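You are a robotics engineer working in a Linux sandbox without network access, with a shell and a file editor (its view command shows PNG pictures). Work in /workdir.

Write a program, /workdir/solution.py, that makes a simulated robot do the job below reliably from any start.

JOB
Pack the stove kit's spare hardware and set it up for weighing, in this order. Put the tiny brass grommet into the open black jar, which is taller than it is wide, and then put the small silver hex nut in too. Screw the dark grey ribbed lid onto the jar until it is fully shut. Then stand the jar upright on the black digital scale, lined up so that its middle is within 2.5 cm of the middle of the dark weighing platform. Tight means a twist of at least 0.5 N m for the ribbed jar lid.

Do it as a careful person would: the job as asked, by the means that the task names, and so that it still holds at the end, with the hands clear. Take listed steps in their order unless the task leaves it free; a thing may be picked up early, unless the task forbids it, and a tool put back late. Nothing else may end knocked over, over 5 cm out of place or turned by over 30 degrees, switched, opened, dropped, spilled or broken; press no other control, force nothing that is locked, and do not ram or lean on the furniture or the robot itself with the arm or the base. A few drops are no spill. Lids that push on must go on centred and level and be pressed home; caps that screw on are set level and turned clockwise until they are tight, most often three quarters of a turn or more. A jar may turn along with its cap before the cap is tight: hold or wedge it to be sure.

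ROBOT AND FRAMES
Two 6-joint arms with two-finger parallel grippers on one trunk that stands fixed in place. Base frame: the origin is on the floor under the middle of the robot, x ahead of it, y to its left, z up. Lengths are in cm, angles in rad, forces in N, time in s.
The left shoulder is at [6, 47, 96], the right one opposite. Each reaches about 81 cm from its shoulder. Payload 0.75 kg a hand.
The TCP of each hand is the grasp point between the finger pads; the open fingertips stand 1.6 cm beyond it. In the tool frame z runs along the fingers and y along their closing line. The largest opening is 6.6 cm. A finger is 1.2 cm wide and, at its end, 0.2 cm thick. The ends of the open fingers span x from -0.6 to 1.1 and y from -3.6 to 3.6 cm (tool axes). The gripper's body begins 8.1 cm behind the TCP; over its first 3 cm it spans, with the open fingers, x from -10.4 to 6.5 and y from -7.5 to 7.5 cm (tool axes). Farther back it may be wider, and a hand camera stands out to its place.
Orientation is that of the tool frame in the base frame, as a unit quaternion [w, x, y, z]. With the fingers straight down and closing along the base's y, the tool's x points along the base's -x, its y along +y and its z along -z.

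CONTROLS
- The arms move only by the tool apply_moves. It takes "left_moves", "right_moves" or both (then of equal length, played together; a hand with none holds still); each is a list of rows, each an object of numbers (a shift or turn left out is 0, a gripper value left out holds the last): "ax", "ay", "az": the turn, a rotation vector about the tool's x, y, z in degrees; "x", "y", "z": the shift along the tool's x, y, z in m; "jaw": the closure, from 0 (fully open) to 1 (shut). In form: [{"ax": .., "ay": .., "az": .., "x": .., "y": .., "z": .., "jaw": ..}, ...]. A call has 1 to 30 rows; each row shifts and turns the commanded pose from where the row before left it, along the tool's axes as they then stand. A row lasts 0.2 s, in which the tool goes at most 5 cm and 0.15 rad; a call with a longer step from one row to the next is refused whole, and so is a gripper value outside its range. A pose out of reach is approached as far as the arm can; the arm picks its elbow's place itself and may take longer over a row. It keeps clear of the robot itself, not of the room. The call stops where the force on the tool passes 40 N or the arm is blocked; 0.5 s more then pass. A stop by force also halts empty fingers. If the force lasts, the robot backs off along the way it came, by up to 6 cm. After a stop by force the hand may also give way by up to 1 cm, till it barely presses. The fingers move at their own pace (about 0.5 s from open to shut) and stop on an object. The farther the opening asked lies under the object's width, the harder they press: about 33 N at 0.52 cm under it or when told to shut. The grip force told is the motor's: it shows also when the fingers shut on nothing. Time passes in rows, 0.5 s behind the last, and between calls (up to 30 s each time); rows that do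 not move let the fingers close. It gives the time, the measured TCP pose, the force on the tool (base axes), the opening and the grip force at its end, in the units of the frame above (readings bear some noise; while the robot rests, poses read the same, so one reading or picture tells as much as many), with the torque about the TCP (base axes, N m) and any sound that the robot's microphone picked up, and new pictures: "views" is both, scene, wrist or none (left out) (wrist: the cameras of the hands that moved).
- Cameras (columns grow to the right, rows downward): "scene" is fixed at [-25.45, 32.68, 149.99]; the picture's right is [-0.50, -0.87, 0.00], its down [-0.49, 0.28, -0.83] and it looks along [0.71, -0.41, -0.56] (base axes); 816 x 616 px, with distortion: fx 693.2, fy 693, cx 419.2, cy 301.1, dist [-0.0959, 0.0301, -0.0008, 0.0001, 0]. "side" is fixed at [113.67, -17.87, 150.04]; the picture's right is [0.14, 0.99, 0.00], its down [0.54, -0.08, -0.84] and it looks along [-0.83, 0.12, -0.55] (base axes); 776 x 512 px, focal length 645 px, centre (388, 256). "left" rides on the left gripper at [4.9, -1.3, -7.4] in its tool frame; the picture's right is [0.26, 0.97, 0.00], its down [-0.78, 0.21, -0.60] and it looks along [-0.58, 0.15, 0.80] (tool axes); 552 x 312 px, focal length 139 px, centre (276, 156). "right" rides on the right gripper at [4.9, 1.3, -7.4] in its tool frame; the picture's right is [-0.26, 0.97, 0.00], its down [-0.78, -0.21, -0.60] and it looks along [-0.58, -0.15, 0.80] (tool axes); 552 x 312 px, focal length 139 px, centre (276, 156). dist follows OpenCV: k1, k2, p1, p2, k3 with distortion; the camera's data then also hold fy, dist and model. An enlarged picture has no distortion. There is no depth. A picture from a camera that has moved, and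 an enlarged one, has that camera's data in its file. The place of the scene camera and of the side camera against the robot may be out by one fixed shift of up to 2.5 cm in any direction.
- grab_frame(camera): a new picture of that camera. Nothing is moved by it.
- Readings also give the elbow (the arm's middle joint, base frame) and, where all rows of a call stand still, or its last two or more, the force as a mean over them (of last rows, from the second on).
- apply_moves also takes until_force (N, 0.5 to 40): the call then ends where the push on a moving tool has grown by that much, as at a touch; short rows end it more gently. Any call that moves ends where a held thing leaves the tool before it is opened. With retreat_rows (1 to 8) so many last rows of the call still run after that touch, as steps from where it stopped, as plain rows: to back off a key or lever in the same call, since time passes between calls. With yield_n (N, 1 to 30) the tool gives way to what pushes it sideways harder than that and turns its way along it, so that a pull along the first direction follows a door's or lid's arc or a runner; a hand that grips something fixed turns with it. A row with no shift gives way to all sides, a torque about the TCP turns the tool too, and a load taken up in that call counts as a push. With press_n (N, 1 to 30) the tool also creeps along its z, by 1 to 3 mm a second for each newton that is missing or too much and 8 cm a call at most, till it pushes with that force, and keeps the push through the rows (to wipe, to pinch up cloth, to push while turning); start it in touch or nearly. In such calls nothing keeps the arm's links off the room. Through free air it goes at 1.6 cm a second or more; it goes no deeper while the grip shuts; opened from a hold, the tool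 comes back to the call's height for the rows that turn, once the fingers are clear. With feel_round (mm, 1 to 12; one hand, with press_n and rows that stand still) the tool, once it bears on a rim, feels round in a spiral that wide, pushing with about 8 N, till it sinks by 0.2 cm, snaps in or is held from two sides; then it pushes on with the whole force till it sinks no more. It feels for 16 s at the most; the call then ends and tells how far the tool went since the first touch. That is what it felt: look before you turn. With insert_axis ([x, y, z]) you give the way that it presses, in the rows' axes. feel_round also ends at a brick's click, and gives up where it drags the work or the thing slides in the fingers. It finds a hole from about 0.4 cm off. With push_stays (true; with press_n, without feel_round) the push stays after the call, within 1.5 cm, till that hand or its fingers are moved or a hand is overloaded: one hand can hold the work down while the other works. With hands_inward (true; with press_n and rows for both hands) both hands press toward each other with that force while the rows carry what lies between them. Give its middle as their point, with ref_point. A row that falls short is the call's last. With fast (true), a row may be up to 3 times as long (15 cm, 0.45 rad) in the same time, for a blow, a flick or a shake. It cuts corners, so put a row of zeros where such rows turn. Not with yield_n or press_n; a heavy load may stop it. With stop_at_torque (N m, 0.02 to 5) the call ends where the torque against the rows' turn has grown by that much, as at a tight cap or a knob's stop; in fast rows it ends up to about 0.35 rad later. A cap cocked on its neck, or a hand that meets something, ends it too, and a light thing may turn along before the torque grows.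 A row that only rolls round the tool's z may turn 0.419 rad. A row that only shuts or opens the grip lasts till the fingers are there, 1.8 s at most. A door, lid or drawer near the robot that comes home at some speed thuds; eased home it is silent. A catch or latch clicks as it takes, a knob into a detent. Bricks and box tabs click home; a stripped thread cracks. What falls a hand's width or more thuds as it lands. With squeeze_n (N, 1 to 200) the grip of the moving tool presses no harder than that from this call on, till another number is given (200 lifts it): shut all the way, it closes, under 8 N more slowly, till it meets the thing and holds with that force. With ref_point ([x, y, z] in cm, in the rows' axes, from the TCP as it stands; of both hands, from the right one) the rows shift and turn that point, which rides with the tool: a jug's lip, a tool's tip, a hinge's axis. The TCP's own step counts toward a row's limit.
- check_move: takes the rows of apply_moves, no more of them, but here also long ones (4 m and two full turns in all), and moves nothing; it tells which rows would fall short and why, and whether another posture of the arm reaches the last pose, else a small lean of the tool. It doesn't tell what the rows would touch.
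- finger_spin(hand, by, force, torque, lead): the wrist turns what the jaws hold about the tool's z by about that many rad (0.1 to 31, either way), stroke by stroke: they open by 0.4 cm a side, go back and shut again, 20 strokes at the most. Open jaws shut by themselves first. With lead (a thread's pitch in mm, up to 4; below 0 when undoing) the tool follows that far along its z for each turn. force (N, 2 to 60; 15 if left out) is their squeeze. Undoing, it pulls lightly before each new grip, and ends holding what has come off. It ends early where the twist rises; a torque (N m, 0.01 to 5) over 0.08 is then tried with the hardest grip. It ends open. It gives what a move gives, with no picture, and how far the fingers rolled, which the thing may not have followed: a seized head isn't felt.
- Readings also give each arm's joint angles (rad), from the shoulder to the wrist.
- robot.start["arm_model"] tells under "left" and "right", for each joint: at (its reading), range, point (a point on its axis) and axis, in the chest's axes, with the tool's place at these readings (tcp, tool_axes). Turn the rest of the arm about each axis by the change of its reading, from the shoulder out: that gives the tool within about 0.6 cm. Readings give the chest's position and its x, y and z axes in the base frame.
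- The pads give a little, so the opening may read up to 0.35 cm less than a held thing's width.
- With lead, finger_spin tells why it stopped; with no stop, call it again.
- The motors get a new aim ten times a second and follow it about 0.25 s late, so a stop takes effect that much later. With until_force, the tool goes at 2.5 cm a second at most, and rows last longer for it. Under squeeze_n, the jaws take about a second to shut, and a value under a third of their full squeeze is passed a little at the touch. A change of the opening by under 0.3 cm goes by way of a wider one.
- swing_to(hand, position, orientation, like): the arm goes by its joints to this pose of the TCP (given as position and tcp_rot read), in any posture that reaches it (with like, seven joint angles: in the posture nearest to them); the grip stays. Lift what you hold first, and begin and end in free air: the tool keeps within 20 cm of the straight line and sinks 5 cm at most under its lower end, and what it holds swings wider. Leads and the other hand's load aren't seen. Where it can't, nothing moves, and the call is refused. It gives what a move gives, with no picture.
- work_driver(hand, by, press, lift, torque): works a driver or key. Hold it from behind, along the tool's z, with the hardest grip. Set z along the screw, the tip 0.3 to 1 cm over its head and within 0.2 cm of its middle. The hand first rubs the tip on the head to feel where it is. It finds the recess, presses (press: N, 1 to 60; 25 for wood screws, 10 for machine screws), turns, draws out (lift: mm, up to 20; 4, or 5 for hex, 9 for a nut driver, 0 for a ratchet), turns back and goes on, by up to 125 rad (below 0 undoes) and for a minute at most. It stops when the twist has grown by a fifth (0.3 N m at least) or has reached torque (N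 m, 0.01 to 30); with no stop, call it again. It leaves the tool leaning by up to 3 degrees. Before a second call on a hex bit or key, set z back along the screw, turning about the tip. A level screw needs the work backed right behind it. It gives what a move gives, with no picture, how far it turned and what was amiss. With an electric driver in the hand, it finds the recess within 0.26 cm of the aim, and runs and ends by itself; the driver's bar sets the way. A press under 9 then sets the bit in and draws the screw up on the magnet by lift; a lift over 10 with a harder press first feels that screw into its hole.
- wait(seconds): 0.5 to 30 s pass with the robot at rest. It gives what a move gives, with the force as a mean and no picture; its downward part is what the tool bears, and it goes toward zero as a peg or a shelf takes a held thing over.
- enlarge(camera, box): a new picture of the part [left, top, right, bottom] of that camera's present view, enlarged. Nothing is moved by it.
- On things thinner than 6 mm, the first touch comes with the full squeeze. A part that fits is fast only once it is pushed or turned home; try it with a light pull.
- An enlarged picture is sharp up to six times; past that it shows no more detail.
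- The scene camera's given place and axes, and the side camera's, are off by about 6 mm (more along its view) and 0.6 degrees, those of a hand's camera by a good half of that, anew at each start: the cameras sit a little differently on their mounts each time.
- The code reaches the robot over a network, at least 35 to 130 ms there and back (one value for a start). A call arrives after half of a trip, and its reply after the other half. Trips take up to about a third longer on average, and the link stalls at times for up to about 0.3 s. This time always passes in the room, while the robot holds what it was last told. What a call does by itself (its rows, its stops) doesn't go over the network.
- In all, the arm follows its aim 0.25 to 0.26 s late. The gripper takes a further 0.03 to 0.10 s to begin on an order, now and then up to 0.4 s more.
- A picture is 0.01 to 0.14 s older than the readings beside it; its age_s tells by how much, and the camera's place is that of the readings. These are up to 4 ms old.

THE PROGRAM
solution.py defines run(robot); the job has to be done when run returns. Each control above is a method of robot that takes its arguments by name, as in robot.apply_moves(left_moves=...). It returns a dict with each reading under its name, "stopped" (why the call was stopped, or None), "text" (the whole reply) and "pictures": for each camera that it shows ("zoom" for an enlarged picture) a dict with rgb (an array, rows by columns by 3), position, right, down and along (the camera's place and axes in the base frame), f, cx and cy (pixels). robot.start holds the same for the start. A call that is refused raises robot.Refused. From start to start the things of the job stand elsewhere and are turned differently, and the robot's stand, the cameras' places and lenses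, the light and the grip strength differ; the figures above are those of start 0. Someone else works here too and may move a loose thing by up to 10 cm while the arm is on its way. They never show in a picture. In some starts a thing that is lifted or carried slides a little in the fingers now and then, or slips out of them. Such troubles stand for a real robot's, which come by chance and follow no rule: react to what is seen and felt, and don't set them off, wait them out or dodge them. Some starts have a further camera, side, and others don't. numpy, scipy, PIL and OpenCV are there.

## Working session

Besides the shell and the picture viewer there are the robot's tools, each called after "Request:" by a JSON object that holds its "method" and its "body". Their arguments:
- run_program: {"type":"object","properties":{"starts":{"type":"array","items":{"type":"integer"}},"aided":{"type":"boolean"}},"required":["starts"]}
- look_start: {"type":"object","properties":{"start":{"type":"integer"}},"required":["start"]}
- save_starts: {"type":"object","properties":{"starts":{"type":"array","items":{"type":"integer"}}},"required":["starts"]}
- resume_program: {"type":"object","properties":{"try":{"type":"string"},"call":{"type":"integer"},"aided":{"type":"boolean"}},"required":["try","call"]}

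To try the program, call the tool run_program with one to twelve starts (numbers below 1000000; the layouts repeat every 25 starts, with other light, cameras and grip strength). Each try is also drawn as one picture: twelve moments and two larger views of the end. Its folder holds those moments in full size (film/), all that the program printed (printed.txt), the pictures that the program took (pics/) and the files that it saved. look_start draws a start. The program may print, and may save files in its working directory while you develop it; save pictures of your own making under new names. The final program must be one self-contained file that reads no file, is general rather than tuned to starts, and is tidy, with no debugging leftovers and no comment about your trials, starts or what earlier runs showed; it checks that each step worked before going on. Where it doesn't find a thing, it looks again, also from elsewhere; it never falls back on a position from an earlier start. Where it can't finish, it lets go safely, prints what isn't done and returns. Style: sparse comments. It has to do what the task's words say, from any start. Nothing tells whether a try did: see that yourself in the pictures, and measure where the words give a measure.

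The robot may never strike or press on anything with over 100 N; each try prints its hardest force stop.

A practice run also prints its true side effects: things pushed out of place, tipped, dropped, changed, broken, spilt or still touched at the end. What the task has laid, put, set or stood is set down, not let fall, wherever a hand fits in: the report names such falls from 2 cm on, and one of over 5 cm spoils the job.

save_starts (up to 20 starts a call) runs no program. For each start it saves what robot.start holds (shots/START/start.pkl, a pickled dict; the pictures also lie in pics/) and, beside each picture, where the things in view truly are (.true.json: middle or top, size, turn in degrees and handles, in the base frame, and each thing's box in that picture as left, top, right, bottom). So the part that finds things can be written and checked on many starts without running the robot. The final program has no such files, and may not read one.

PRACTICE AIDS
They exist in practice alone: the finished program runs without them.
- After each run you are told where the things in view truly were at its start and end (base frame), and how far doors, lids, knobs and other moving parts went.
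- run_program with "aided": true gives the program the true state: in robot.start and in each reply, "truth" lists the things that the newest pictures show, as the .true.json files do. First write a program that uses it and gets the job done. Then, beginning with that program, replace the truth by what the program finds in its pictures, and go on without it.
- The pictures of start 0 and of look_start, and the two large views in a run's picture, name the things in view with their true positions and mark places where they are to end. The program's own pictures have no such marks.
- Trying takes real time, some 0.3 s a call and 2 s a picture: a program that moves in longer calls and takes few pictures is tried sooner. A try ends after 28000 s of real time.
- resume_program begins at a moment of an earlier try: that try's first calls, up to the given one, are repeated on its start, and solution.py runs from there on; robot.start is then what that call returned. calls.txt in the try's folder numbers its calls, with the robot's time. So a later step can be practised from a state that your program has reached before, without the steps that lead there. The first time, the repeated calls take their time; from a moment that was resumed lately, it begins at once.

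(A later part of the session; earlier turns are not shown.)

```bash
cd /workdir && wc -l src/*.py && cat src/a_base.py src/b_arm.py src/c_cal.py
```

```text
   69 src/a_base.py
  216 src/b_arm.py
  255 src/c_cal.py
  159 src/d_see.py
  299 src/e_job.py
  248 src/f_run.py
 1246 total
"""Packs a grommet and a nut into a jar, screws the lid on and stands the jar on the scale.

Lengths are in cm and angles in rad. The arms are first calibrated on the grain of the bench,
so that every later pose is a true one rather than one read from the motors.
"""
from collections import namedtuple

import cv2
import numpy as np
from scipy.optimize import least_squares
from scipy.spatial.transform import Rotation

BENCH_GUESS = 86.0
UP = np.array([0.0, 0.0, 1.0])
DOWN = np.diag([-1.0, 1.0, -1.0])
REAL_JOINTS = [0, 1, 3, 4, 5, 6]
OPEN = 6.6
TIP = np.array([0.3, 0.0, 1.6])
MAP_CORNER, MAP_CELL, MAP_SIZE = np.array([14.0, -52.0]), 0.2, (360, 540)
FURTHEST = 68.0


class Trouble(Exception):
    """A step did not work."""


class Lost(Trouble):
    """A thing is nowhere to be seen."""


def rot(vector):
    return cv2.Rodrigues(np.array(vector, float))[0]


def rotvec(matrix):
    sine = np.array([matrix[2, 1] - matrix[1, 2], matrix[0, 2] - matrix[2, 0], matrix[1, 0] - matrix[0, 1]]) / 2
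    size = np.linalg.norm(sine)
    return sine * (np.arctan2(size, (np.trace(matrix) - 1) / 2) / size if size > 1e-9 else 1)


def squared_up(matrix):
    u, _, vt = np.linalg.svd(matrix)
    return u @ vt


def wrap(angle):
    return (angle + np.pi) % (2 * np.pi) - np.pi


def heading(angle):
    return np.array([np.cos(angle), np.sin(angle), 0.0])


def gap(a, b):
    return float(np.hypot(a[0] - b[0], a[1] - b[1]))


def facing(yaw, tilt=0.0, toward=None):
    """Fingers down, the camera looking along yaw, then swung up by tilt toward a heading."""
    return rot(np.cross(heading(yaw if toward is None else toward), UP) * tilt) @ rot(UP * yaw) @ DOWN


def swing_and_yaw(R):
    axis = np.cross(-UP, R[:, 2])
    swing = axis * np.arctan2(np.linalg.norm(axis), -R[2, 2]) / max(np.linalg.norm(axis), 1e-9)
    level = rot(-swing) @ R @ DOWN
    return swing, np.arctan2(level[1, 0], level[0, 0])


class Link:
    """The robot and its newest readings."""

    def __init__(self, robot):
        self.robot = robot
        self.readings = robot.start

    def call(self, control, **arguments):
        try:
            reply = getattr(self.robot, control)(**arguments)
        except self.robot.Refused as refusal:
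            raise Trouble(f"{control} was refused: {refusal}") from None
        if "left_position" in reply:
            self.readings = reply
        return reply


class Arm:
    """One arm: its kinematics, their calibration, and moves that allow for the play in its joints."""

    # Spread of: six joint zeros, sag of shoulder, elbow and wrist, camera shift, camera turn.
    SPREAD = np.array([0.025, 0.01, 0.01, 0.06, 0.04, 0.05] + [0.008] * 3 + [0.03] * 3 + [0.005] * 3)
    SAGGING = [1, 2, 4]

    def __init__(self, link, name):
        self.link, self.name = link, name
        start = link.readings
        model = start["arm_model"][name]
        chest = np.array(start["chest position"], float)
        self.zero, self.limits, self.axes, self.points = (
            np.array(model[key], float)[REAL_JOINTS] for key in ("at", "range", "axis", "point"))
        self.axes /= np.linalg.norm(self.axes, axis=1, keepdims=True)
        self.points += chest
        self.tool = np.array(model["tcp"]) + chest, squared_up(np.array(model["tool_axes"]).T)
        self.shoulder = self.points[1]
        self.side = np.sign(self.shoulder[1])
        self.hand_length = np.linalg.norm(self.tool[0] - self.points[4])
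        self.fix, self.expected = np.zeros((2, len(self.SPREAD)))
        self.mount = self.load = None
        self.width = OPEN
        self.sent = self.chain(self.joints)[:2]
        self.aim, self.way = self.joints, np.zeros(6)
        self.learnt = np.zeros((6, 2))
        self.doubt = np.array([np.diag([0.01, 0.005]) ** 2] * 6)

    def read(self, what):
        return np.array(self.link.readings[f"{self.name}_{what}"], float)

    @property
    def joints(self):
        return self.read("joint angles")[REAL_JOINTS]

    @property
    def opening(self):
        return float(self.read("gripper_width"))

    @property
    def pose(self):
        return self.true(self.joints)[:2]

    @property
    def goal(self):
        return self.true(self.aim)[:2]

    def chain(self, q):
        R, shift, axes, points = np.eye(3), np.zeros(3), [], []
        for axis, point, angle in zip(self.axes, self.points, q - self.zero):
            axes.append(R @ axis)
            points.append(R @ point + shift)
            turn = rot(axis * angle)
            shift, R = shift + R @ (point - turn @ point), R @ turn
        p, axes = R @ self.tool[0] + shift, np.array(axes)
        return p, R @ self.tool[1], np.vstack([np.cross(axes, p - np.array(points)).T, axes.T])

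    def levers(self, q):
        return self.chain(q)[2][2, self.SAGGING] / 30

    def true(self, q):
        bent = q + self.fix[:6]
        bent[self.SAGGING] += self.fix[6:9] * self.levers(q)
        return self.chain(bent)

    def solve(self, p, R, q):
        weight = np.array([1, 1, 1, 20, 20, 20])
        for _ in range(60):
            at, axes, J = self.true(q)
            error = np.r_[p - at, rotvec(R @ axes.T)] * weight
            if np.abs(error).max() < 0.003:
                break
            J = J * weight[:, None]
            step = np.linalg.solve(J.T @ J + 0.3 * np.eye(6), J.T @ error)
            q = q + step * min(1, 0.3 / np.abs(step).max())
        if np.abs(error).max() > 0.15 or (q < self.limits[:, 0] + 0.03).any() or (q > self.limits[:, 1] - 0.03).any():
            raise Trouble(f"the {self.name} arm can't reach {np.round(p, 1)}")
        return q

    def bearing(self, p):
        return np.arctan2(p[1] - self.shoulder[1], p[0] - self.shoulder[0])

    def distance(self, p):
        return gap(self.shoulder, p)

    def stretch(self, p, R):
        return np.linalg.norm(p - self.hand_length * R[:, 2] - self.shoulder)

    def play(self, q, way):
        """How far the motors' aim has to lead joints that move this way."""
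        out = gap(self.chain(q)[0] - self.hand_length * self.chain(q)[1][:, 2], self.shoulder)
        middle = np.array([0, 0.003 - 0.00055 * out, -0.005, 0, 0, 0]) + self.learnt[:, 0]
        half = np.array([0.003, 0.00042 * out, 0.008, 0.003, 0.004, 0.003]) + self.learnt[:, 1]
        return middle + way * np.maximum(half, 0.001)

    def learn(self, travel):
        miss = self.aim - self.joints
        for j in np.flatnonzero(self.way):
            self.doubt[j] += np.diag([1e-6 + (0.01 * travel) ** 2, (0.003 * travel) ** 2])
            h = np.array([1, self.way[j]])
            gain = self.doubt[j] @ h / (h @ self.doubt[j] @ h + 0.002 ** 2)
            self.learnt[j] += gain * np.clip(miss[j], -0.04, 0.04)
            self.doubt[j] -= np.outer(gain, h @ self.doubt[j])

    def rows_to(self, p, R):
        start, axes = self.sent
        turn = rotvec(axes.T @ R)
        count = int(max(np.linalg.norm(p - start) / 4.8, np.linalg.norm(turn) / 0.145)) + 1
        self.sent = p, R
        shifts = [(axes @ rot(turn * i / count)).T @ (p - start) / count / 100 for i in range(count)]
        return [dict(zip(("x", "y", "z", "ax", "ay", "az"), map(float, np.r_[shift, np.degrees(turn) / count])))
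                for shift in shifts]

    def send(self, rows, **options):
        """Plays rows; tells whether they ran in full."""
        for i in range(0, len(rows), 30):
            reply = self.link.call("apply_moves", **{self.name + "_moves": rows[i:i + 30]}, **options)
            if reply["stopped"] or any("out of reach" in key for key in reply):
                self.resume()
                return False
        return True

    def resume(self):
        """Takes the present posture as the aim, after something else has set the motors' aim."""
        self.aim, self.way = self.joints, np.zeros(6)
        self.sent = self.chain(self.aim + self.play(self.aim, self.way))[:2]
        self.doubt[:, 0, 0] += 0.015 ** 2

    def route(self, goals, pace):
        """Postures along straight lines through the goals; the wrist never rolls past its stop."""
        q, postures = self.aim, []
        a, A = self.goal
        for b, B in goals:
            (swing_a, yaw_a), (swing_b, yaw_b) = swing_and_yaw(A), swing_and_yaw(B)
            yaw_a, yaw_b = (self.bearing(p) + wrap(yaw - self.bearing(p)) for p, yaw in ((a, yaw_a), (b, yaw_b)))
            turn = np.hypot(np.linalg.norm(swing_b - swing_a), yaw_b - yaw_a)
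            count = int(max(np.linalg.norm(b - a) / pace, turn / 0.12)) + 1
            for t in np.arange(1, count + 1) / count:
                R = rot(swing_a + t * (swing_b - swing_a)) @ facing(yaw_a + t * (yaw_b - yaw_a))
                q = self.solve(a + t * (b - a), R, q)
                postures.append(q)
            a, A = b, B
        return postures

    def relax(self):
        """Rows that wait for the joints and then take the lead off them, lest they creep on."""
        return [{}, {}] + self.rows_to(*self.chain(self.aim + self.play(self.aim, np.zeros(6)))[:2])

    def follow(self, postures, free=True, **options):
        rows, travel, self.way = [], 0.0, np.zeros(6)
        for q in postures:
            step = q - self.aim
            self.way = np.where(np.abs(step) > 0.0007, np.sign(step), self.way)
            self.aim, travel = q, travel + np.abs(step[:5]).max()
            rows += self.rows_to(*self.chain(q + self.play(q, self.way))[:2])
        done = self.send(rows + self.relax(), **options)
        if done and free:
            self.learn(travel)
        return done

    def move(self, *goals, pace=3.5, free=True):
        if not self.follow(self.route(goals, pace), free):
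            raise Trouble(f"the {self.name} arm was stopped on its way")

    def swing(self, q):
        """Goes to a posture by the joints."""
        p, R, _ = self.chain(q + self.play(q, np.zeros(6)))
        x, y, z, w = Rotation.from_matrix(R).as_quat()
        reply = self.link.call("swing_to", hand=self.name, position=p.tolist(), orientation=[w, x, y, z],
                               like=np.insert(q, 2, 0).tolist())
        if reply["stopped"] or np.abs(self.joints - q).max() > 0.3:
            self.resume()
            raise Trouble(f"the {self.name} arm didn't get to its posture")
        self.sent, self.aim, self.way = (p, R), q, np.zeros(6)

    def miss(self):
        (p, R), (goal, axes) = self.pose, self.goal
        return goal - p, np.linalg.norm(rotvec(axes @ R.T))

    def settle(self, within=0.15, tries=6):
        """Nudges the joints that friction has left off their aim."""
        for _ in range(tries):
            shift, turn = self.miss()
            if np.hypot(*shift[:2]) < within and abs(shift[2]) < 1.5 * within and turn < 0.1 * within:
                return True
            off = self.aim - self.joints
            effect = np.abs(off) * np.array([45, 45, 35, 20, 20, 6])
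            self.way = np.where(effect > min(0.5 * within, 0.6 * effect.max()), np.sign(off), 0)
            if not self.send(self.rows_to(*self.chain(self.aim + self.play(self.aim, self.way))[:2]) + self.relax()):
                raise Trouble(f"the {self.name} arm was stopped on its way")
            self.learn(0)
        return False

    def jaws(self, width, squeeze=200):
        self.width = width
        self.send([{"jaw": float(np.clip(1 - width / OPEN, 0, 1))}, {}], squeeze_n=squeeze)
        return self.opening


def blur(image, sigma):
    return cv2.GaussianBlur(image, (0, 0), sigma)


def ramp(value, low, high):
    return np.clip((value - low) / (high - low), 0, 1)


def finger_pieces(opening):
    """Convex pieces of the two fingers in the tool frame, from the tips back."""
    sections = [(1.6, -0.16, 0.84, 0, 0.16), (-0.4, -0.83, 1.25, 0.18, 1.03), (-3.1, -1.75, 1.8, 0.42, 2.2),
                (-3.9, -2.2, 2.6, 0.4, 2.2), (-4.9, -2.7, 3.0, 0.4, 2.2), (-7.2, -3, 2.4, 0.2, 2.6)]
    return [np.array([(x, side * (opening / 2 + y), s[0]) for s in pair for x in s[1:3] for y in s[3:]])
            for pair in zip(sections, sections[1:]) for side in (1, -1)]


class Shot:
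    """A picture of a hand's camera, with the camera's calibrated place."""

    def __init__(self, arm, picture):
        self.arm, self.joints, self.opening = arm, arm.joints, arm.opening
        f, cx, cy = picture["f"], picture["cx"], picture["cy"]
        self.K = np.array([[f, 0, cx - 0.5], [0, picture.get("fy", f), cy - 0.5], [0, 0, 1]])
        self.rgb = np.ascontiguousarray(picture["rgb"])
        if "dist" in picture:
            self.rgb = cv2.undistort(self.rgb, self.K, np.array(picture["dist"], float))
        if arm.mount is None:
            p, R, _ = arm.chain(self.joints)
            axes = squared_up(np.array([picture["right"], picture["down"], picture["along"]], float).T)
            arm.mount = R.T @ (np.array(picture["position"]) - p), R.T @ axes
        self.slack = np.zeros(6)
        self.place()

    def place(self):
        p, R, self.J = self.arm.true(self.joints)
        self.tool = p + self.slack[:3], rot(self.slack[3:]) @ R
        turn = rot(self.arm.fix[12:])
        self.p = self.carried(TIP + self.arm.fix[9:12] + turn @ (self.arm.mount[0] - TIP))
        self.R = self.tool[1] @ turn @ self.arm.mount[1]

    def carried(self, points):
        return self.tool[0] + points @ self.tool[1].T

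    def sensitivity(self):
        """The camera's shift and turn by the arm's calibration values and by the shot's own slack."""
        from_tool, from_tips = np.eye(6), np.eye(6)
        from_tool[:3, 3:] = np.cross(np.eye(3), self.p - self.tool[0]).T
        from_tips[:3, 3:] = np.cross(np.eye(3), self.p - self.carried(TIP)).T
        by_joint = from_tool @ self.J
        by_sag = by_joint[:, Arm.SAGGING] * self.arm.levers(self.joints)
        return np.hstack([by_joint, by_sag, from_tips @ np.kron(np.eye(2), self.tool[1])]), from_tool

    def pixels(self, points):
        v = (np.asarray(points) - self.p) @ self.R @ self.K.T
        return v[..., :2] / np.maximum(v[..., 2:], 0.2)

    def outline(self, cloud):
        return cv2.convexHull(self.pixels(cloud).astype(np.float32))[:, 0]

    def cover(self, clouds, margin=0):
        """The pixels that these convex bodies cover."""
        mask = np.zeros(self.rgb.shape[:2], np.uint8)
        for cloud in clouds:
            cv2.fillConvexPoly(mask, np.round(self.outline(cloud)).astype(np.int32), 1)
        return cv2.dilate(mask, np.ones((2 * margin + 1,) * 2)) > 0

    def fingers(self):
        return self.cover([self.carried(piece) for piece in finger_pieces(self.opening)], int(self.K[0, 0] / 100) + 2)

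    def tints(self):
        """Lightness, redness and yellowness of each pixel against the wood, as log ratios."""
        r, g, b = np.log(blur(self.rgb.astype(np.float32), 0.5) + 6).transpose(2, 0, 1)
        tints = [(r + g + b) / 3, r - g, g - b]
        wood = (tints[0] > 3.9) & (tints[1] > 0.12) & (tints[1] < 0.6) & (abs(tints[2] - 0.1) < 0.25)
        usual = [np.median(t[wood]) for t in tints] if wood.mean() > 0.02 else [4.85, 0.28, 0.1]
        return [t - u for t, u in zip(tints, usual)]

    def flat(self, image, corner, size, cell, z):
        """The image laid onto the level plane at z (rows along x), and its pixels per cm there."""
        H = self.K @ self.R.T @ np.array([[0, cell, corner[0] - self.p[0]], [cell, 0, corner[1] - self.p[1]],
                                          [0, 0, z - self.p[2]]])
        laid = cv2.warpPerspective(image, H, size[::-1], flags=cv2.INTER_LINEAR | cv2.WARP_INVERSE_MAP)
        i, j = np.ogrid[:size[0], :size[1]]
        depth = H[2, 0] * j + H[2, 1] * i + H[2, 2]
        detail = np.sqrt(abs(np.linalg.det(H)) / np.maximum(depth, 1) ** 3) / cell * (depth > 1)
        laid[depth <= 1] = 0
        return laid, detail

    def edges(self, cloud, image, hidden, reach):
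        """Near the outline of a convex body: where the image rises outward, the normals, and how steeply."""
        hull = self.outline(cloud)
        sides = np.roll(hull, -1, 0) - hull
        lengths = np.linalg.norm(sides, axis=1)
        along = np.linspace(0, lengths.sum(), 150, endpoint=False)
        index = np.searchsorted(np.cumsum(lengths), along, "right")
        tangents = sides[index] / lengths[index, None]
        points = hull[index] + tangents * (along - (np.cumsum(lengths) - lengths)[index])[:, None]
        normals = tangents[:, ::-1] * [1, -1]
        offsets = np.arange(-reach - 1, reach + 1.1, 0.25)
        grid = (points[:, None] + offsets[:, None] * normals[:, None]).astype(np.float32)
        profile = cv2.remap(image, grid, None, cv2.INTER_CUBIC)
        seen = cv2.remap(hidden.astype(np.uint8), grid, None, cv2.INTER_NEAREST, borderValue=1).max(1) == 0
        rise = profile[:, 8:] - profile[:, :-8]
        return (points + offsets[4:-4][rise.argmax(1), None] * normals)[seen], normals[seen], rise.max(1)[seen]

    def trace(self, bodies, mix, spread, reach, hidden):
        """Fits the values of bodies(values), convex clouds, to the edges in a mix of the colours.

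        Gives the values and the share of the outlines that lies on edges.
        """
        image = blur(self.rgb.astype(np.float32) @ np.float32(mix), 0.7)
        values, spread = np.zeros(len(spread)), np.array(spread, float)
        scale = self.K[0, 0] / ((bodies(values)[0].mean(0) - self.p) @ self.R[:, 2])

        def misses(values):
            return np.concatenate([(normals * points).sum(1) - (normals @ self.pixels(cloud).T).max(1)
                                   for cloud, (points, normals, _) in zip(bodies(values), lines)])

        for part in (1, 0.7, 0.4, 0.2, 0):
            lines = [self.edges(cloud, image, hidden, max(2.0, part * reach * scale)) for cloud in bodies(values)]
            weights = ramp(np.concatenate([line[2] for line in lines]), 3, 12)
            if weights.sum() < 15:
                return values, 0.0
            tolerance = max(0.5, 0.1 * part * reach * scale)
            values = least_squares(lambda v: np.r_[weights * np.arcsinh(misses(v) / tolerance), 2 * v / spread], values,
                                   loss="soft_l1", x_scale=spread, max_nfev=15).x
        on_edge = abs(misses(values)) < max(1.0, 0.07 * scale)
        return values, float((weights * on_edge).sum() / max(len(weights), 60))


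class Calibration:
    """Fits both arms' errors and the bench's height so that the grain lines up in all shots."""

    CORNER, CELL, SIZE = np.array([14.0, -55.0]), 0.125, (400, 960)
    SLACK = np.array([0.04] * 3 + [0.0015] * 3)

    def __init__(self, arms):
        self.arms, self.shots, self.z = arms, [], BENCH_GUESS

    @staticmethod
    def fingertips(shots):
        """Finds how a camera sits against its fingertips, from shots of them on different grounds."""
        shot, arm = shots[0], shots[0].arm
        shot.rgb = np.max([s.rgb for s in shots], 0).clip(0, 140)
        pieces = finger_pieces(shot.opening)
        for reach in (0.7, 0.2):
            shot.place()
            shift, share = shot.trace(lambda v: [shot.carried(piece - v) for piece in pieces[:2]], (1, 0, 0), [0.4] * 3,
                                      reach, shot.cover([shot.carried(piece) for piece in pieces[2:]]))
            arm.fix[9:12] += shift
        arm.expected[9:12] = arm.fix[9:12]
        return share > 0.6

    def grain(self, shot):
        laid, detail = shot.flat(blur(shot.rgb.astype(np.float32) + 2, 0.5), self.CORNER, self.SIZE, self.CELL, self.z)
        laid = np.maximum(laid, 1)
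        light, soft = np.log(laid.sum(2)), np.log(blur(laid, 1))
        red, warm = soft[..., 0] - soft[..., 1], soft[..., 0] - soft[..., 2]
        usable = (detail > 2.2) & (light > 4.3)
        wood = usable & (red > 0.15) & (red < 0.7)
        if wood.sum() > 200:
            off = [a - np.median(a[wood]) for a in (red, warm, light)]
            wood = usable & (abs(off[0]) < 0.16) & (abs(off[1]) < 0.22) & (abs(off[2] + 0.1) < 0.6)
        mask = cv2.erode(wood.astype(np.uint8), np.ones((7, 7))).astype(np.float32)

        def mean(image, sigma):
            return blur(image * mask, sigma) / (blur(mask, sigma) + 1e-4)

        band = mean(light, 1) - mean(light, 4)
        return (np.clip(band / np.sqrt(mean(band * band, 6) + 1e-5), -2.5, 2.5) * mask).astype(np.float32), mask

    def matches(self, first, second, reach, half, step):
        """Patches of one grain map found in another: both places and a weight matrix for each."""
        (F, M), (G, N) = first, (np.pad(a, reach) for a in second)
        shared = cv2.blur(M * cv2.dilate(second[1], np.ones((reach, reach))), (2 * half, 2 * half))
        found = []
        for i, j in np.argwhere(shared[half:-half:step, half:-half:step] > 0.5) * step:
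            here, there = np.s_[i:i + 2 * half, j:j + 2 * half], np.s_[i:i + 2 * (half + reach), j:j + 2 * (half + reach)]
            f, g = F[here], G[there]
            cross, own, other = (cv2.matchTemplate(a, b, cv2.TM_CCORR)
                                 for a, b in ((g, f), (N[there], f * f), (g * g, M[here])))
            score = cross / np.sqrt((np.maximum(own, 0) + 20) * (np.maximum(other, 0) + 20))
            a, b = np.unravel_index(score.argmax(), score.shape)
            if score[a, b] < 0.45 or min(a, b) < 1 or max(a, b) >= 2 * reach:
                continue
            k = score[a - 1:a + 2, b - 1:b + 2].astype(float)
            twist = (k[2, 2] + k[0, 0] - k[0, 2] - k[2, 0]) / 4
            peak = -np.array([[k[2, 1] + k[0, 1] - 2 * k[1, 1], twist], [twist, k[1, 2] + k[1, 0] - 2 * k[1, 1]]])
            if np.linalg.eigvalsh(peak)[0] < 0.003:
                continue
            fine = np.linalg.solve(peak, [k[2, 1] - k[0, 1], k[1, 2] - k[1, 0]]) / 2
            if np.abs(fine).max() > 1:
                continue
            energy, index = f * f * N[there][a:a + 2 * half, b:b + 2 * half], np.arange(2 * half)
            middle = np.array([i, j]) + np.array([energy.sum(1) @ index, energy.sum(0) @ index]) / energy.sum()
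            spot = self.CORNER + middle * self.CELL
            weight = np.linalg.cholesky(peak * 20 / (1.1 - k[1, 1])).T / self.CELL
            found.append(np.r_[spot, self.z, spot + (np.array([a, b]) - reach + fine) * self.CELL, self.z, weight.ravel()])
        return np.array(found)

    def on_bench(self, shot, rays):
        d = rays @ shot.R.T
        v = d * (self.z - shot.p[2]) / d[:, 2:]
        by_shift = np.concatenate([np.broadcast_to(np.eye(2), (len(d), 2, 2)), -d[:, :2, None] / d[:, 2:, None]], 2)
        by_turn = by_shift @ np.stack([np.cross(axis, v) for axis in np.eye(3)], 2)
        return (shot.p + v)[:, :2], np.concatenate([by_shift, by_turn], 2)

    def adjust(self, ties, loose):
        count, own = len(self.shots), len(Arm.SPREAD)
        spread = np.r_[1.0, Arm.SPREAD, Arm.SPREAD, np.tile(self.SLACK, count)]
        expected = np.concatenate([[0], *(arm.expected for arm in self.arms), np.zeros(6 * count)])
        for tolerance in np.geomspace(loose, 1.5, 10):
            H, g, fits = np.zeros((6 * count, 6 * count)), np.zeros(6 * count), np.zeros(count)
            for i, j, rays_i, rays_j, weight, span in ties:
                (a, Ja), (b, Jb) = self.on_bench(self.shots[i], rays_i), self.on_bench(self.shots[j], rays_j)
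                height = self.shots[i].p[2] + self.shots[j].p[2] - 2 * self.z
                J = np.concatenate([Ja, -Jb], 2)
                J[:, :, [2, 8]] -= (a - b)[..., None] / height
                error, J = (weight @ (a - b)[..., None])[..., 0] * span / height, weight @ J * span / height
                size = (error ** 2).sum(1)
                trusted = (J * (0.3 / (1 + size / tolerance ** 2) ** 2)[:, None, None]).reshape(-1, 12)
                index = np.r_[6 * i:6 * i + 6, 6 * j:6 * j + 6]
                H[np.ix_(index, index)] += trusted.T @ J.reshape(-1, 12)
                g[index] += trusted.T @ error.ravel()
                fits[[i, j]] += (size < 2).sum()
            A = np.zeros((6 * count, len(spread)))
            A[2::6, 0] = -1
            for i, shot in enumerate(self.shots):
                at, slack = 1 + own * self.arms.index(shot.arm), 1 + 2 * own + 6 * i
                A[6 * i:6 * i + 6, at:at + own], A[6 * i:6 * i + 6, slack:slack + 6] = shot.sensitivity()
            x = np.concatenate([[self.z - BENCH_GUESS], *(arm.fix for arm in self.arms), *(s.slack for s in self.shots)])
            x -= np.linalg.solve(A.T @ H @ A + np.diag(spread ** -2), A.T @ g + (x - expected) / spread ** 2)
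            self.z = BENCH_GUESS + x[0]
            for arm, values in zip(self.arms, x[1:1 + 2 * own].reshape(2, own)):
                arm.fix = values
            for shot, values in zip(self.shots, x[1 + 2 * own:].reshape(count, 6)):
                shot.slack = values
                shot.place()
        return fits

    def fit(self):
        """Tells whether the shots of both arms agree well."""
        for reach, half, step, loose in ((32, 28, 36, 60), (10, 20, 28, 15), (4, 20, 20, 3)):
            grains, ties = [self.grain(shot) for shot in self.shots], []
            for i, a in enumerate(self.shots):
                for j, b in enumerate(self.shots[:i]):
                    found = self.matches(grains[i], grains[j], reach, half, step)
                    if len(found) >= 4:
                        ties.append((i, j, (found[:, :3] - a.p) @ a.R, (found[:, 3:6] - b.p) @ b.R,
                                     found[:, 6:].reshape(-1, 2, 2), a.p[2] + b.p[2] - 2 * self.z))
            fits = self.adjust(ties, loose)
        good = [shot.arm for shot, count in zip(self.shots, fits) if count > 100]
        return all(good.count(arm) >= 5 for arm in self.arms)
```

```bash
cd /workdir && cat src/d_see.py
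```

```text
def rings(*levels):
    angles = np.linspace(0, 2 * np.pi, 48, endpoint=False)
    return np.array([(radius * np.cos(a), radius * np.sin(a), z) for radius, z in levels for a in angles])


def wooden(light, red, yellow):
    return ramp(abs(red), 0.22, 0.12) * ramp(abs(yellow), 0.2, 0.1) * ramp(light, -1.2, -0.8)


def pale(light, red, yellow):
    return ramp(red, -0.12, -0.22) * ramp(light, 0.1, 0.3) * ramp(yellow, 0.2, 0.1)


def brassy(light, red, yellow):
    return ramp(yellow, 0.1, 0.3) * ramp(red, -0.3, -0.2)


def silvery(light, red, yellow):
    return ramp(red, -0.1, -0.2) * ramp(light, -0.2, 0.2) * ramp(yellow, 0.15, 0.05)


def grey(light, red, yellow):
    return ramp(red, -0.15, -0.25) * ramp(abs(light + 0.3), 0.8, 0.6)


def slate(light, red, yellow):
    return ramp(red, -0.12, -0.22) * ramp(light, 0.25, 0) * ramp(yellow, 0.15, 0.05)


def black(light, red, yellow):
    return ramp(light, -0.7, -1.1)


def map_place(index, z):
    return np.r_[MAP_CORNER + np.array(index) * MAP_CELL, z]


def map_offsets(reach):
    half = int(reach / MAP_CELL)
    return np.mgrid[-half:half + 1, -half:half + 1] * MAP_CELL


def mapped(shot, shades, hidden, z):
    """Maps of some shades and of what is seen at all, and the shot's pixels per cm."""
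    tints = shot.tints()
    image = np.dstack([shade(*tints) for shade in shades] + [np.ones_like(tints[0])]) * ~hidden[..., None]
    return shot.flat(image.astype(np.float32), MAP_CORNER, MAP_SIZE, MAP_CELL, z)


def averaged(maps, region):
    """Each shade's mean over a region round every place, and the share of the region that is seen."""
    *sums, seen = cv2.filter2D(maps, -1, region / region.sum()).transpose(2, 0, 1)
    return [total / np.maximum(seen, 0.05) for total in sums] + [seen]


class Thing:
    """A round thing that stands on the bench: its shape, its look, its grip and where it was last seen."""

    def __init__(self, name, profile, shade, mix, grip, traced=None):
        self.name, self.shade, self.mix, self.grip = name, shade, mix, grip
        self.cloud, self.traced = rings(*profile), rings(*(traced or profile))
        self.radius, self.height = np.max(profile, 0)
        self.least_score = 0.15 if shade is brassy else 0.35
        self.p = None

    def ground(self, *tints):
        return np.maximum(wooden(*tints), pale(*tints) * (self.shade is brassy))

    def evidence(self, shot, bench):
        """For each place on the bench: how much the shot looks like the thing there, and how well it is seen."""
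        hidden = shot.fingers()
        if self.shade is not black:
            across = int(shot.K[0, 0] / 14)
            hidden |= cv2.morphologyEx(np.uint8(shot.tints()[0] < -1.2), cv2.MORPH_OPEN, np.ones((across, across))) > 0
        distance = np.hypot(*map_offsets(self.radius + 1.3))
        disc, ring = distance < 0.85 * self.radius, abs(distance - self.radius - 0.8) < 0.35
        top, detail = mapped(shot, (self.shade, self.ground), hidden, bench + self.height)
        inside, _, seen = averaged(top, disc)
        around, ground, _ = averaged(top, ring)
        if self.shade is black:
            inside = np.minimum(inside, averaged(mapped(shot, [black], hidden, bench + self.height / 2)[0], disc)[0])
            around = around / 2
        usual = 0.4 if self.height > 2 * self.radius else 0.8 if self.radius > 1 else 0.95
        score = np.maximum(inside - around, 0) * ramp(ground, usual - 0.45, usual)
        return score, ramp(seen, 0.6, 0.9) * ramp(detail * min(self.radius, 1), 1.2, 5)

    def candidates(self, shots, bench):
        """The likeliest places, each with its score, best first."""
        scores, weights = np.array([self.evidence(shot, bench) for shot in shots]).transpose(1, 0, 2, 3)
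        fused, found = (scores * weights).sum(0) / (weights.sum(0) + 0.15), []
        fused[int((FURTHEST - MAP_CORNER[0]) / MAP_CELL):] = 0
        for _ in range(3):
            i, j = np.unravel_index(fused.argmax(), fused.shape)
            found.append((map_place((i, j), bench), float(fused[i, j])))
            cv2.circle(fused, (int(j), int(i)), int((self.radius + 1.5) / MAP_CELL), 0, -1)
        return found

    def measure(self, shot, p):
        """The place near p at which the outline fits best, and the share of it that lies on edges."""
        shift, share = shot.trace(lambda v: [self.traced + p + np.r_[v, 0]], self.mix, [1, 1], 0.5, shot.fingers())
        return p + np.r_[shift, 0], share


class Scale:
    """The scale: a slate-coloured plate with a pale display in front of its platform."""

    HEIGHT = 1.8
    # Corners of its foot, body and platform, from the middle of the platform.
    CORNERS = np.array([(x, y, z) for front, back, half, z in ((-10.4, 6.4, 6.15, -1.7), (-10.2, 6.1, 5.9, -0.5), (-5.2, 5.2, 5.2, 0))
                        for x in (front, back) for y in (-half, half)])

    def __init__(self):
        self.p, self.yaw = None, 0.0

    def find(self, shots, bench):
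        """Finds the middle of the platform and the way from the display to it."""
        views = [mapped(shot, (slate, pale), shot.fingers(), bench + self.HEIGHT) for shot in shots]
        total = sum(maps * ramp(detail, 1, 6)[..., None] ** 2 for maps, detail in views)
        maps = (total / np.maximum(total[..., 2:], 0.05)).astype(np.float32)
        x, y = map_offsets(15)

        def fit(yaw):
            along, across = x * np.cos(yaw) + y * np.sin(yaw), abs(y * np.cos(yaw) - x * np.sin(yaw))
            body = np.maximum(abs(along + 2.85) - 8.15, across - 5.75)
            display = np.maximum(abs(along + 7.95) - 1.2, across - 2.5)
            plate, _, seen = averaged(maps, (body < 0) & (display > 0.3))
            _, lit, shown = averaged(maps, display < 0)
            score = np.maximum(plate - averaged(maps, abs(body - 0.9) < 0.6)[0], 0) * ramp(seen, 0.2, 0.4)
            score *= (lit - averaged(maps, abs(display - 0.4) < 0.3)[1]) * ramp(shown, 0.5, 0.8)
            return score.max(), yaw, np.unravel_index(score.argmax(), score.shape)

        yaw = max(map(fit, np.arange(-np.pi, np.pi, 0.2)))[1]
        score, yaw, index = max(map(fit, yaw + np.linspace(-0.15, 0.15, 11)))
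        if score > 0.25:
            self.p, self.yaw = map_place(index, bench + self.HEIGHT), yaw
        return score > 0.25

    def measure(self, shot, hidden):
        """Tells whether the scale's outline is where it was, and takes up a small shift of it."""
        values, share = shot.trace(lambda v: [self.p + np.r_[v[:2], 0] + self.CORNERS @ rot(UP * (self.yaw + v[2])).T],
                                   (1, 0, 0), [0.5, 0.5, 0.05], 1, shot.fingers() | shot.cover([hidden], 4))
        if share > 0.4:
            self.p = self.p + np.r_[values[:2], 0]
        return share > 0.4


# The fingertips' height over a thing's foot, their opening before the grip, the squeeze and the held width.
Grip = namedtuple("Grip", "height opening squeeze width")


def the_things():
    wide = (5.1, 5.9)
    return (Thing("grommet", [(0.67, 0), (0.65, 0.3), (0.4, 0.7)], brassy, (0, -0.8, 1.3), Grip(-0.05, 3.2, 15, (0.95, 1.5))),
            Thing("nut", [(0.9, 0), (0.9, 0.8)], silvery, (0, 0, -1), Grip(-0.05, 3.2, 200, (1.3, 2.0)), [(0.85, 0.8)]),
            Thing("lid", [(2.8, 0), (2.8, 1.7)], grey, (1, 0, -1), Grip(0.6, OPEN, 200, wide), [(2.78, 1.7)]),
            Thing("jar", [(2.8, 0.2), (2.78, 5.6), (2.49, 7.6)], black, (1, 0, 0), Grip(4, OPEN, 200, wide)),
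            Thing("closed jar", [(2.8, 0), (2.8, 7.9)], grey, (1, 0, -1), Grip(4, OPEN, 200, wide), [(2.78, 7.95)]))
```

```bash
cd /workdir && cat src/e_job.py
```

```text
def hand_points(opening):
    """Points on the fingers, and on the rail, camera and body of a hand, in the tool frame."""
    steps = np.linspace(0, 1, 4)[:, None, None]
    fingers = [(piece[:4] + steps * (piece[4:] - piece[:4])).reshape(-1, 3) for piece in finger_pieces(opening)]
    boxes = [((-3, 2.5), (-7.5, 7.5), (-10.3, -7.3)), ((4.4, 6.8), (-2.7, 2.7), (-9.1, -6.7)),
             ((-10.4, -3), (-2.1, 2.1), (-16, -10))]
    body = [np.stack(np.meshgrid(*(np.linspace(*span, 5) for span in box)), -1).reshape(-1, 3) for box in boxes]
    return np.vstack(fingers), np.vstack(body)


class Load:
    """A held thing: where it came from, and how it sits in the tool frame."""

    def __init__(self, thing, p, R):
        self.thing, self.origin = thing, thing.p
        self.axes = R.T
        self.middle = R.T @ (thing.p + thing.height / 2 * UP - p) * [1, 0, 1]

    def pose(self, arm, place):
        """The hand's pose that has the thing upright with its foot at a place."""
        R = rot(UP * (arm.bearing(place) - arm.bearing(self.origin))) @ self.axes.T
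        return place + self.thing.height / 2 * UP - R @ self.middle, R

    def cloud(self, shot):
        return shot.carried(self.middle + (self.thing.cloud - self.thing.height / 2 * UP) @ self.axes.T)

    def remeasure(self, shot):
        """Finds how the thing now sits between the fingers."""
        centred = self.thing.traced - self.thing.height / 2 * UP

        def seat(v):
            return self.middle + v[:3], rot([0, v[3], 0]) @ self.axes

        values, share = shot.trace(lambda v: [shot.carried(seat(v)[0] + centred @ seat(v)[1].T)], self.thing.mix,
                                   [0.3, 0.1, 0.3, 0.1], 0.6, shot.fingers())
        if share > 0.5:
            self.middle, self.axes = seat(values)
        return share > 0.5


class Hands:
    """Looking at, picking up and setting down the things on the bench."""

    # x, y, height over the bench, outward tilt and roll of the left hand; the right one mirrors them.
    VIEWS = [(38, 32, 24, 0.1, 0), (43, 16, 24, 0.25, 0), (50, 10, 19, 0.6, 0), (35, 3, 18, 0.15, 0),
             (32, 12, 16, 0, 1.7), (32, 24, 22, 0, 2.8), (28, 26, 14, -0.15, 0.3), (34, 20, 16, 0, -1.7)]
    TRAVEL, REACH = 13.0, 58.2

    def __init__(self, robot):
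        self.link = Link(robot)
        self.arms = [Arm(self.link, "left"), Arm(self.link, "right")]
        self.bench, self.shots, self.loose = BENCH_GUESS, [], []

    def other(self, arm):
        return self.arms[1 - self.arms.index(arm)]

    def nearest(self, p):
        return min(self.arms, key=lambda arm: arm.distance(p))

    def shot(self, arm):
        return Shot(arm, self.link.call("grab_frame", camera=arm.name)["pictures"][arm.name])

    def close_up(self, shot, cloud, margin):
        size = np.array(shot.rgb.shape[1::-1])
        pixels = shot.pixels(cloud)
        low, high = pixels.min(0), pixels.max(0)
        span = size * np.clip(margin * ((high - low) / size).max(), 1 / 6, 1)
        corner = np.clip((low + high - span) / 2, 0, size - span)
        box = [int(v) for v in np.r_[corner, corner + span]]
        return Shot(shot.arm, self.link.call("enlarge", camera=shot.arm.name, box=box)["pictures"]["zoom"])

    def in_reach(self, arm, p, R):
        """The pose with its fingers swung outward as far as its reach needs."""
        for _ in range(30):
            if arm.stretch(p, R) <= self.REACH:
                break
            R = rot(np.cross(heading(arm.bearing(p)), UP) * 0.03) @ R
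        return p, R

    def rise(self, arm):
        p, R = arm.goal
        if p[2] < self.bench + self.TRAVEL - 0.5:
            arm.move(self.in_reach(arm, np.r_[p[:2], self.bench + self.TRAVEL], R), free=False)

    def park(self, arm):
        p = np.array([26, 36 * arm.side, self.bench + 24])
        if np.linalg.norm(arm.goal[0] - p) > 3:
            self.rise(arm)
            arm.move((p, facing(arm.bearing(p))))

    def travel(self, arm, p, R):
        """Goes to a pose over the tops of the things."""
        self.park(self.other(arm))
        if gap(arm.goal[0], p) > 2.5:
            self.rise(arm)
            arm.move(self.in_reach(arm, np.r_[p[:2], max(p[2], self.bench + self.TRAVEL)], R), (p, R))
        else:
            arm.move((p, R), pace=1.5, free=False)

    def view(self, arm, x, y, height, tilt, roll):
        p = np.array([x, y * (1 if arm.side > 0 else -0.8), self.bench + height])
        self.park(self.other(arm))
        self.rise(arm)
        arm.move((p, facing(arm.bearing(p) + roll * arm.side, tilt, arm.bearing(p))))

    def calibrate(self):
        calibration = Calibration(self.arms)
        for arm in self.arms:
            arm.fix, arm.expected = np.zeros((2, len(Arm.SPREAD)))
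            arm.jaws(OPEN)
        for arm in self.arms:
            tips = []
            for index, view in enumerate(self.VIEWS):
                self.view(arm, *view)
                shot = self.shot(arm)
                calibration.shots.append(shot)
                if index in (0, 3, 6, 7):
                    tips.append(self.close_up(shot, shot.carried(np.vstack(finger_pieces(OPEN)[:2])), 1.5))
            if not calibration.fingertips(tips):
                raise Trouble("the fingertips weren't seen")
        for shot in calibration.shots:
            shot.place()
        if not calibration.fit():
            raise Trouble("the pictures of the bench don't agree")
        self.bench, self.shots = calibration.z, calibration.shots

    def spot(self, arm, thing, within=14):
        """Looks for a thing from where the hand is and measures its place; notes big things that were moved."""
        shot = self.shot(arm)
        for other in self.loose:
            if other is not thing and other.radius > 2:
                p, score = other.candidates([shot], self.bench)[0]
                if score > 0.6 and 1.5 < gap(p, other.p) < 14:
                    other.p = p
        for p, score in thing.candidates([shot], self.bench):
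            if score > thing.least_score and gap(p, thing.p) < within:
                p, share = thing.measure(self.close_up(shot, thing.cloud + p, 1.8), p)
                if share > 0.55:
                    thing.p = p
                    return True
        return False

    def search(self, thing):
        """Looks for a thing from further back, and then all over the bench."""
        first = self.nearest(thing.p)
        first = self.other(first) if self.other(first).load else first
        R = facing(first.bearing(thing.p))
        self.travel(first, *self.in_reach(first, thing.p + 6 * R[:, 0] + 19 * UP, R))
        if self.spot(first, thing):
            return
        for arm in (first, self.other(first)):
            for view in self.VIEWS:
                self.view(arm, *view)
                if self.spot(arm, thing, np.inf):
                    return
        raise Lost(f"the {thing.name} wasn't found")

    def hover(self, arm, thing, plan):
        """Measures a thing from a planned pose above it, and follows it if it has been moved."""
        start = thing.p
        for _ in range(4):
            before = thing.p
            self.travel(arm, *self.in_reach(arm, *plan()))
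            if not self.spot(arm, thing):
                self.search(thing)
            elif gap(before, thing.p) < 1.2:
                return
            if arm.distance(thing.p) > max(arm.distance(start) + 2, 53):
                break
        raise Trouble(f"the {thing.name} isn't where it was")

    def grip_pose(self, place, R, height, across=TIP[0]):
        """The pose that has the fingertips round an upright axis at place, their lowest edge at this height."""
        p = place - R @ [across, 0, TIP[2]]
        p[2] = place[2] + height - (finger_pieces(0)[0] @ R.T)[:, 2].min()
        return p, R

    def clearance(self, thing, p, R):
        """The hand's least distance from the bench and from the other things on it."""
        fingers, body = (p + points @ R.T for points in hand_points(thing.grip.opening))
        points = np.vstack([fingers, body])
        return min([body[:, 2].min() - self.bench] + [
            np.maximum(np.linalg.norm((points - other.p)[:, :2], axis=1) - other.radius,
                       points[:, 2] - self.bench - other.height).min() for other in self.loose if other is not thing])

    def lean_for(self, arm, place, height, roll=0.0):
        """The hand's orientation with the least tilt about its closing line that reaches a place, or None."""
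        for tilt in np.arange(0, 1, 0.02) * np.sign(np.cos(roll)):
            R = facing(arm.bearing(place) + roll, tilt)
            if arm.stretch(*self.grip_pose(place, R, height)) <= self.REACH:
                return R
        return None

    def plan_grip(self, arm, thing):
        """The orientation for a grip from above that keeps the hand clearest of the other things."""
        plans = []
        for roll in np.arange(-2.4, 2.41, 0.2):
            R = self.lean_for(arm, thing.p, thing.grip.height + 1.5, roll)
            if R is not None:
                room = self.clearance(thing, *self.grip_pose(thing.p, R, thing.grip.height))
                plans.append((min(room, 1.5) - 0.2 * abs(roll) + 3 * (-R[2, 2] - 1), R))
        if not plans:
            raise Trouble(f"the {thing.name} is out of reach")
        return max(plans, key=lambda plan: plan[0])[1]

    def pick(self, arm, thing, orient=None):
        grip, orient = thing.grip, orient or (lambda: self.plan_grip(arm, thing))
        arm.jaws(OPEN)
        self.hover(arm, thing, lambda: self.grip_pose(thing.p, orient(), max(9.5, thing.height + 3)))
        p, R = self.grip_pose(thing.p, orient(), grip.height, TIP[0] if thing.radius < 2 else 0.1)
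        arm.jaws(grip.opening)
        above = self.in_reach(arm, p + (thing.height - grip.height + 0.7) * UP, R)
        arm.move(self.in_reach(arm, np.r_[p[:2], arm.goal[0][2]], R), above, pace=2)
        arm.settle(0.12)
        arm.move((p, R), pace=0.8, free=False)
        if arm.miss()[0][2] < -0.55:
            raise Trouble(f"the fingers didn't get down beside the {thing.name}")
        if thing.radius > 2:
            arm.settle(0.15, 3)
        arm.jaws(0, grip.squeeze)
        if not grip.width[0] < arm.opening < grip.width[1]:
            raise Trouble(f"the {thing.name} wasn't gripped well")
        arm.load = Load(thing, *arm.pose)
        self.loose.remove(thing)
        arm.move((p + 1.2 * UP, R), pace=1, free=False)
        self.check_load(arm)

    def check_load(self, arm):
        thing = arm.load.thing
        if not thing.grip.width[0] - 0.15 < arm.opening < thing.grip.width[1]:
            raise Trouble(f"the {thing.name} has slipped")

    def let_go(self, arm, opening):
        """Opens the fingers and counts what they held as standing under them."""
        load, arm.load = arm.load, None
        if load:
            p, R = arm.pose
            load.thing.p = np.r_[(p + R @ load.middle)[:2], self.bench]
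            self.loose.append(load.thing)
        arm.jaws(opening)

    def carry(self, arm, *places):
        """Carries the load low over the bench, along these places."""
        load, (p, R) = arm.load, arm.goal
        foot = p + R @ load.middle - load.thing.height / 2 * UP
        path = np.vstack([np.linspace(a, b, 20) for a, b in zip((foot,) + places, places)])
        passed = [other.height for other in self.loose
                  if min(gap(other.p, point) for point in path) < other.radius + load.thing.radius + 3]
        z = max(max([place[2] for place in places] + [self.bench + height for height in passed]) + 1.2, foot[2])
        arm.move(*(self.in_reach(arm, *load.pose(arm, np.r_[place[:2], z])) for place in (foot,) + places), pace=2.5)
        self.check_load(arm)

    def set_down(self, arm, place):
        """Lowers the load till it stands, lets go and draws the fingers up off it."""
        thing = arm.load.thing
        p, R = arm.load.pose(arm, place)
        arm.move((p + 0.8 * UP, R), pace=1.2, free=False)
        arm.settle(0.2, 3)
        for depth in np.arange(-0.3, 1.3, 0.3):
            arm.move((p - depth * UP, R), pace=0.5, free=False)
            self.check_load(arm)
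            if arm.miss()[0][2] < -0.3:
                break
        self.let_go(arm, thing.grip.opening)
        arm.move(self.in_reach(arm, p + (thing.height - thing.grip.height + 1.5) * UP, R), pace=1.2, free=False)

    def free_place(self, thing, suits):
        """The nearest place that suits, on bare wood and well clear of the other things."""
        bare = np.max([mapped(shot, [wooden], shot.fingers(), self.bench)[0][..., 0] for shot in self.shots], 0)
        disc = np.hypot(*map_offsets(6)) < thing.radius + 2.5
        share = cv2.filter2D(bare, -1, disc / disc.sum())[::3, ::3]
        places = sorted((map_place(3 * index, self.bench) for index in np.argwhere(share > 0.95)),
                        key=lambda p: gap(p, thing.p))
        for p in places:
            if suits(p) and all(gap(p, other.p) > thing.radius + other.radius + 3.5
                                for other in self.loose if other is not thing):
                return p
        raise Trouble(f"there is no free place for the {thing.name}")

    def bring(self, thing, beyond):
        """Moves a thing, if it has to be, to where beyond(place) isn't over zero."""
        if beyond(thing.p) > 0:
            arm = self.nearest(thing.p)
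            place = self.free_place(thing, lambda p: beyond(p) < -2.5 and arm.distance(p) < max(arm.distance(thing.p), 54))
            self.pick(arm, thing)
            self.carry(arm, place)
            self.set_down(arm, place)

    def recover(self):
        """Puts back what a hand still holds, and takes the hands up out of the way."""
        for arm in self.arms:
            if arm.load and arm.opening > 0.6:
                self.carry(arm, arm.load.origin)
                self.set_down(arm, arm.load.origin)
            elif arm.load or arm.width < 1:
                self.let_go(arm, 3.2 if arm.opening < 3 else OPEN)
            self.rise(arm)
```

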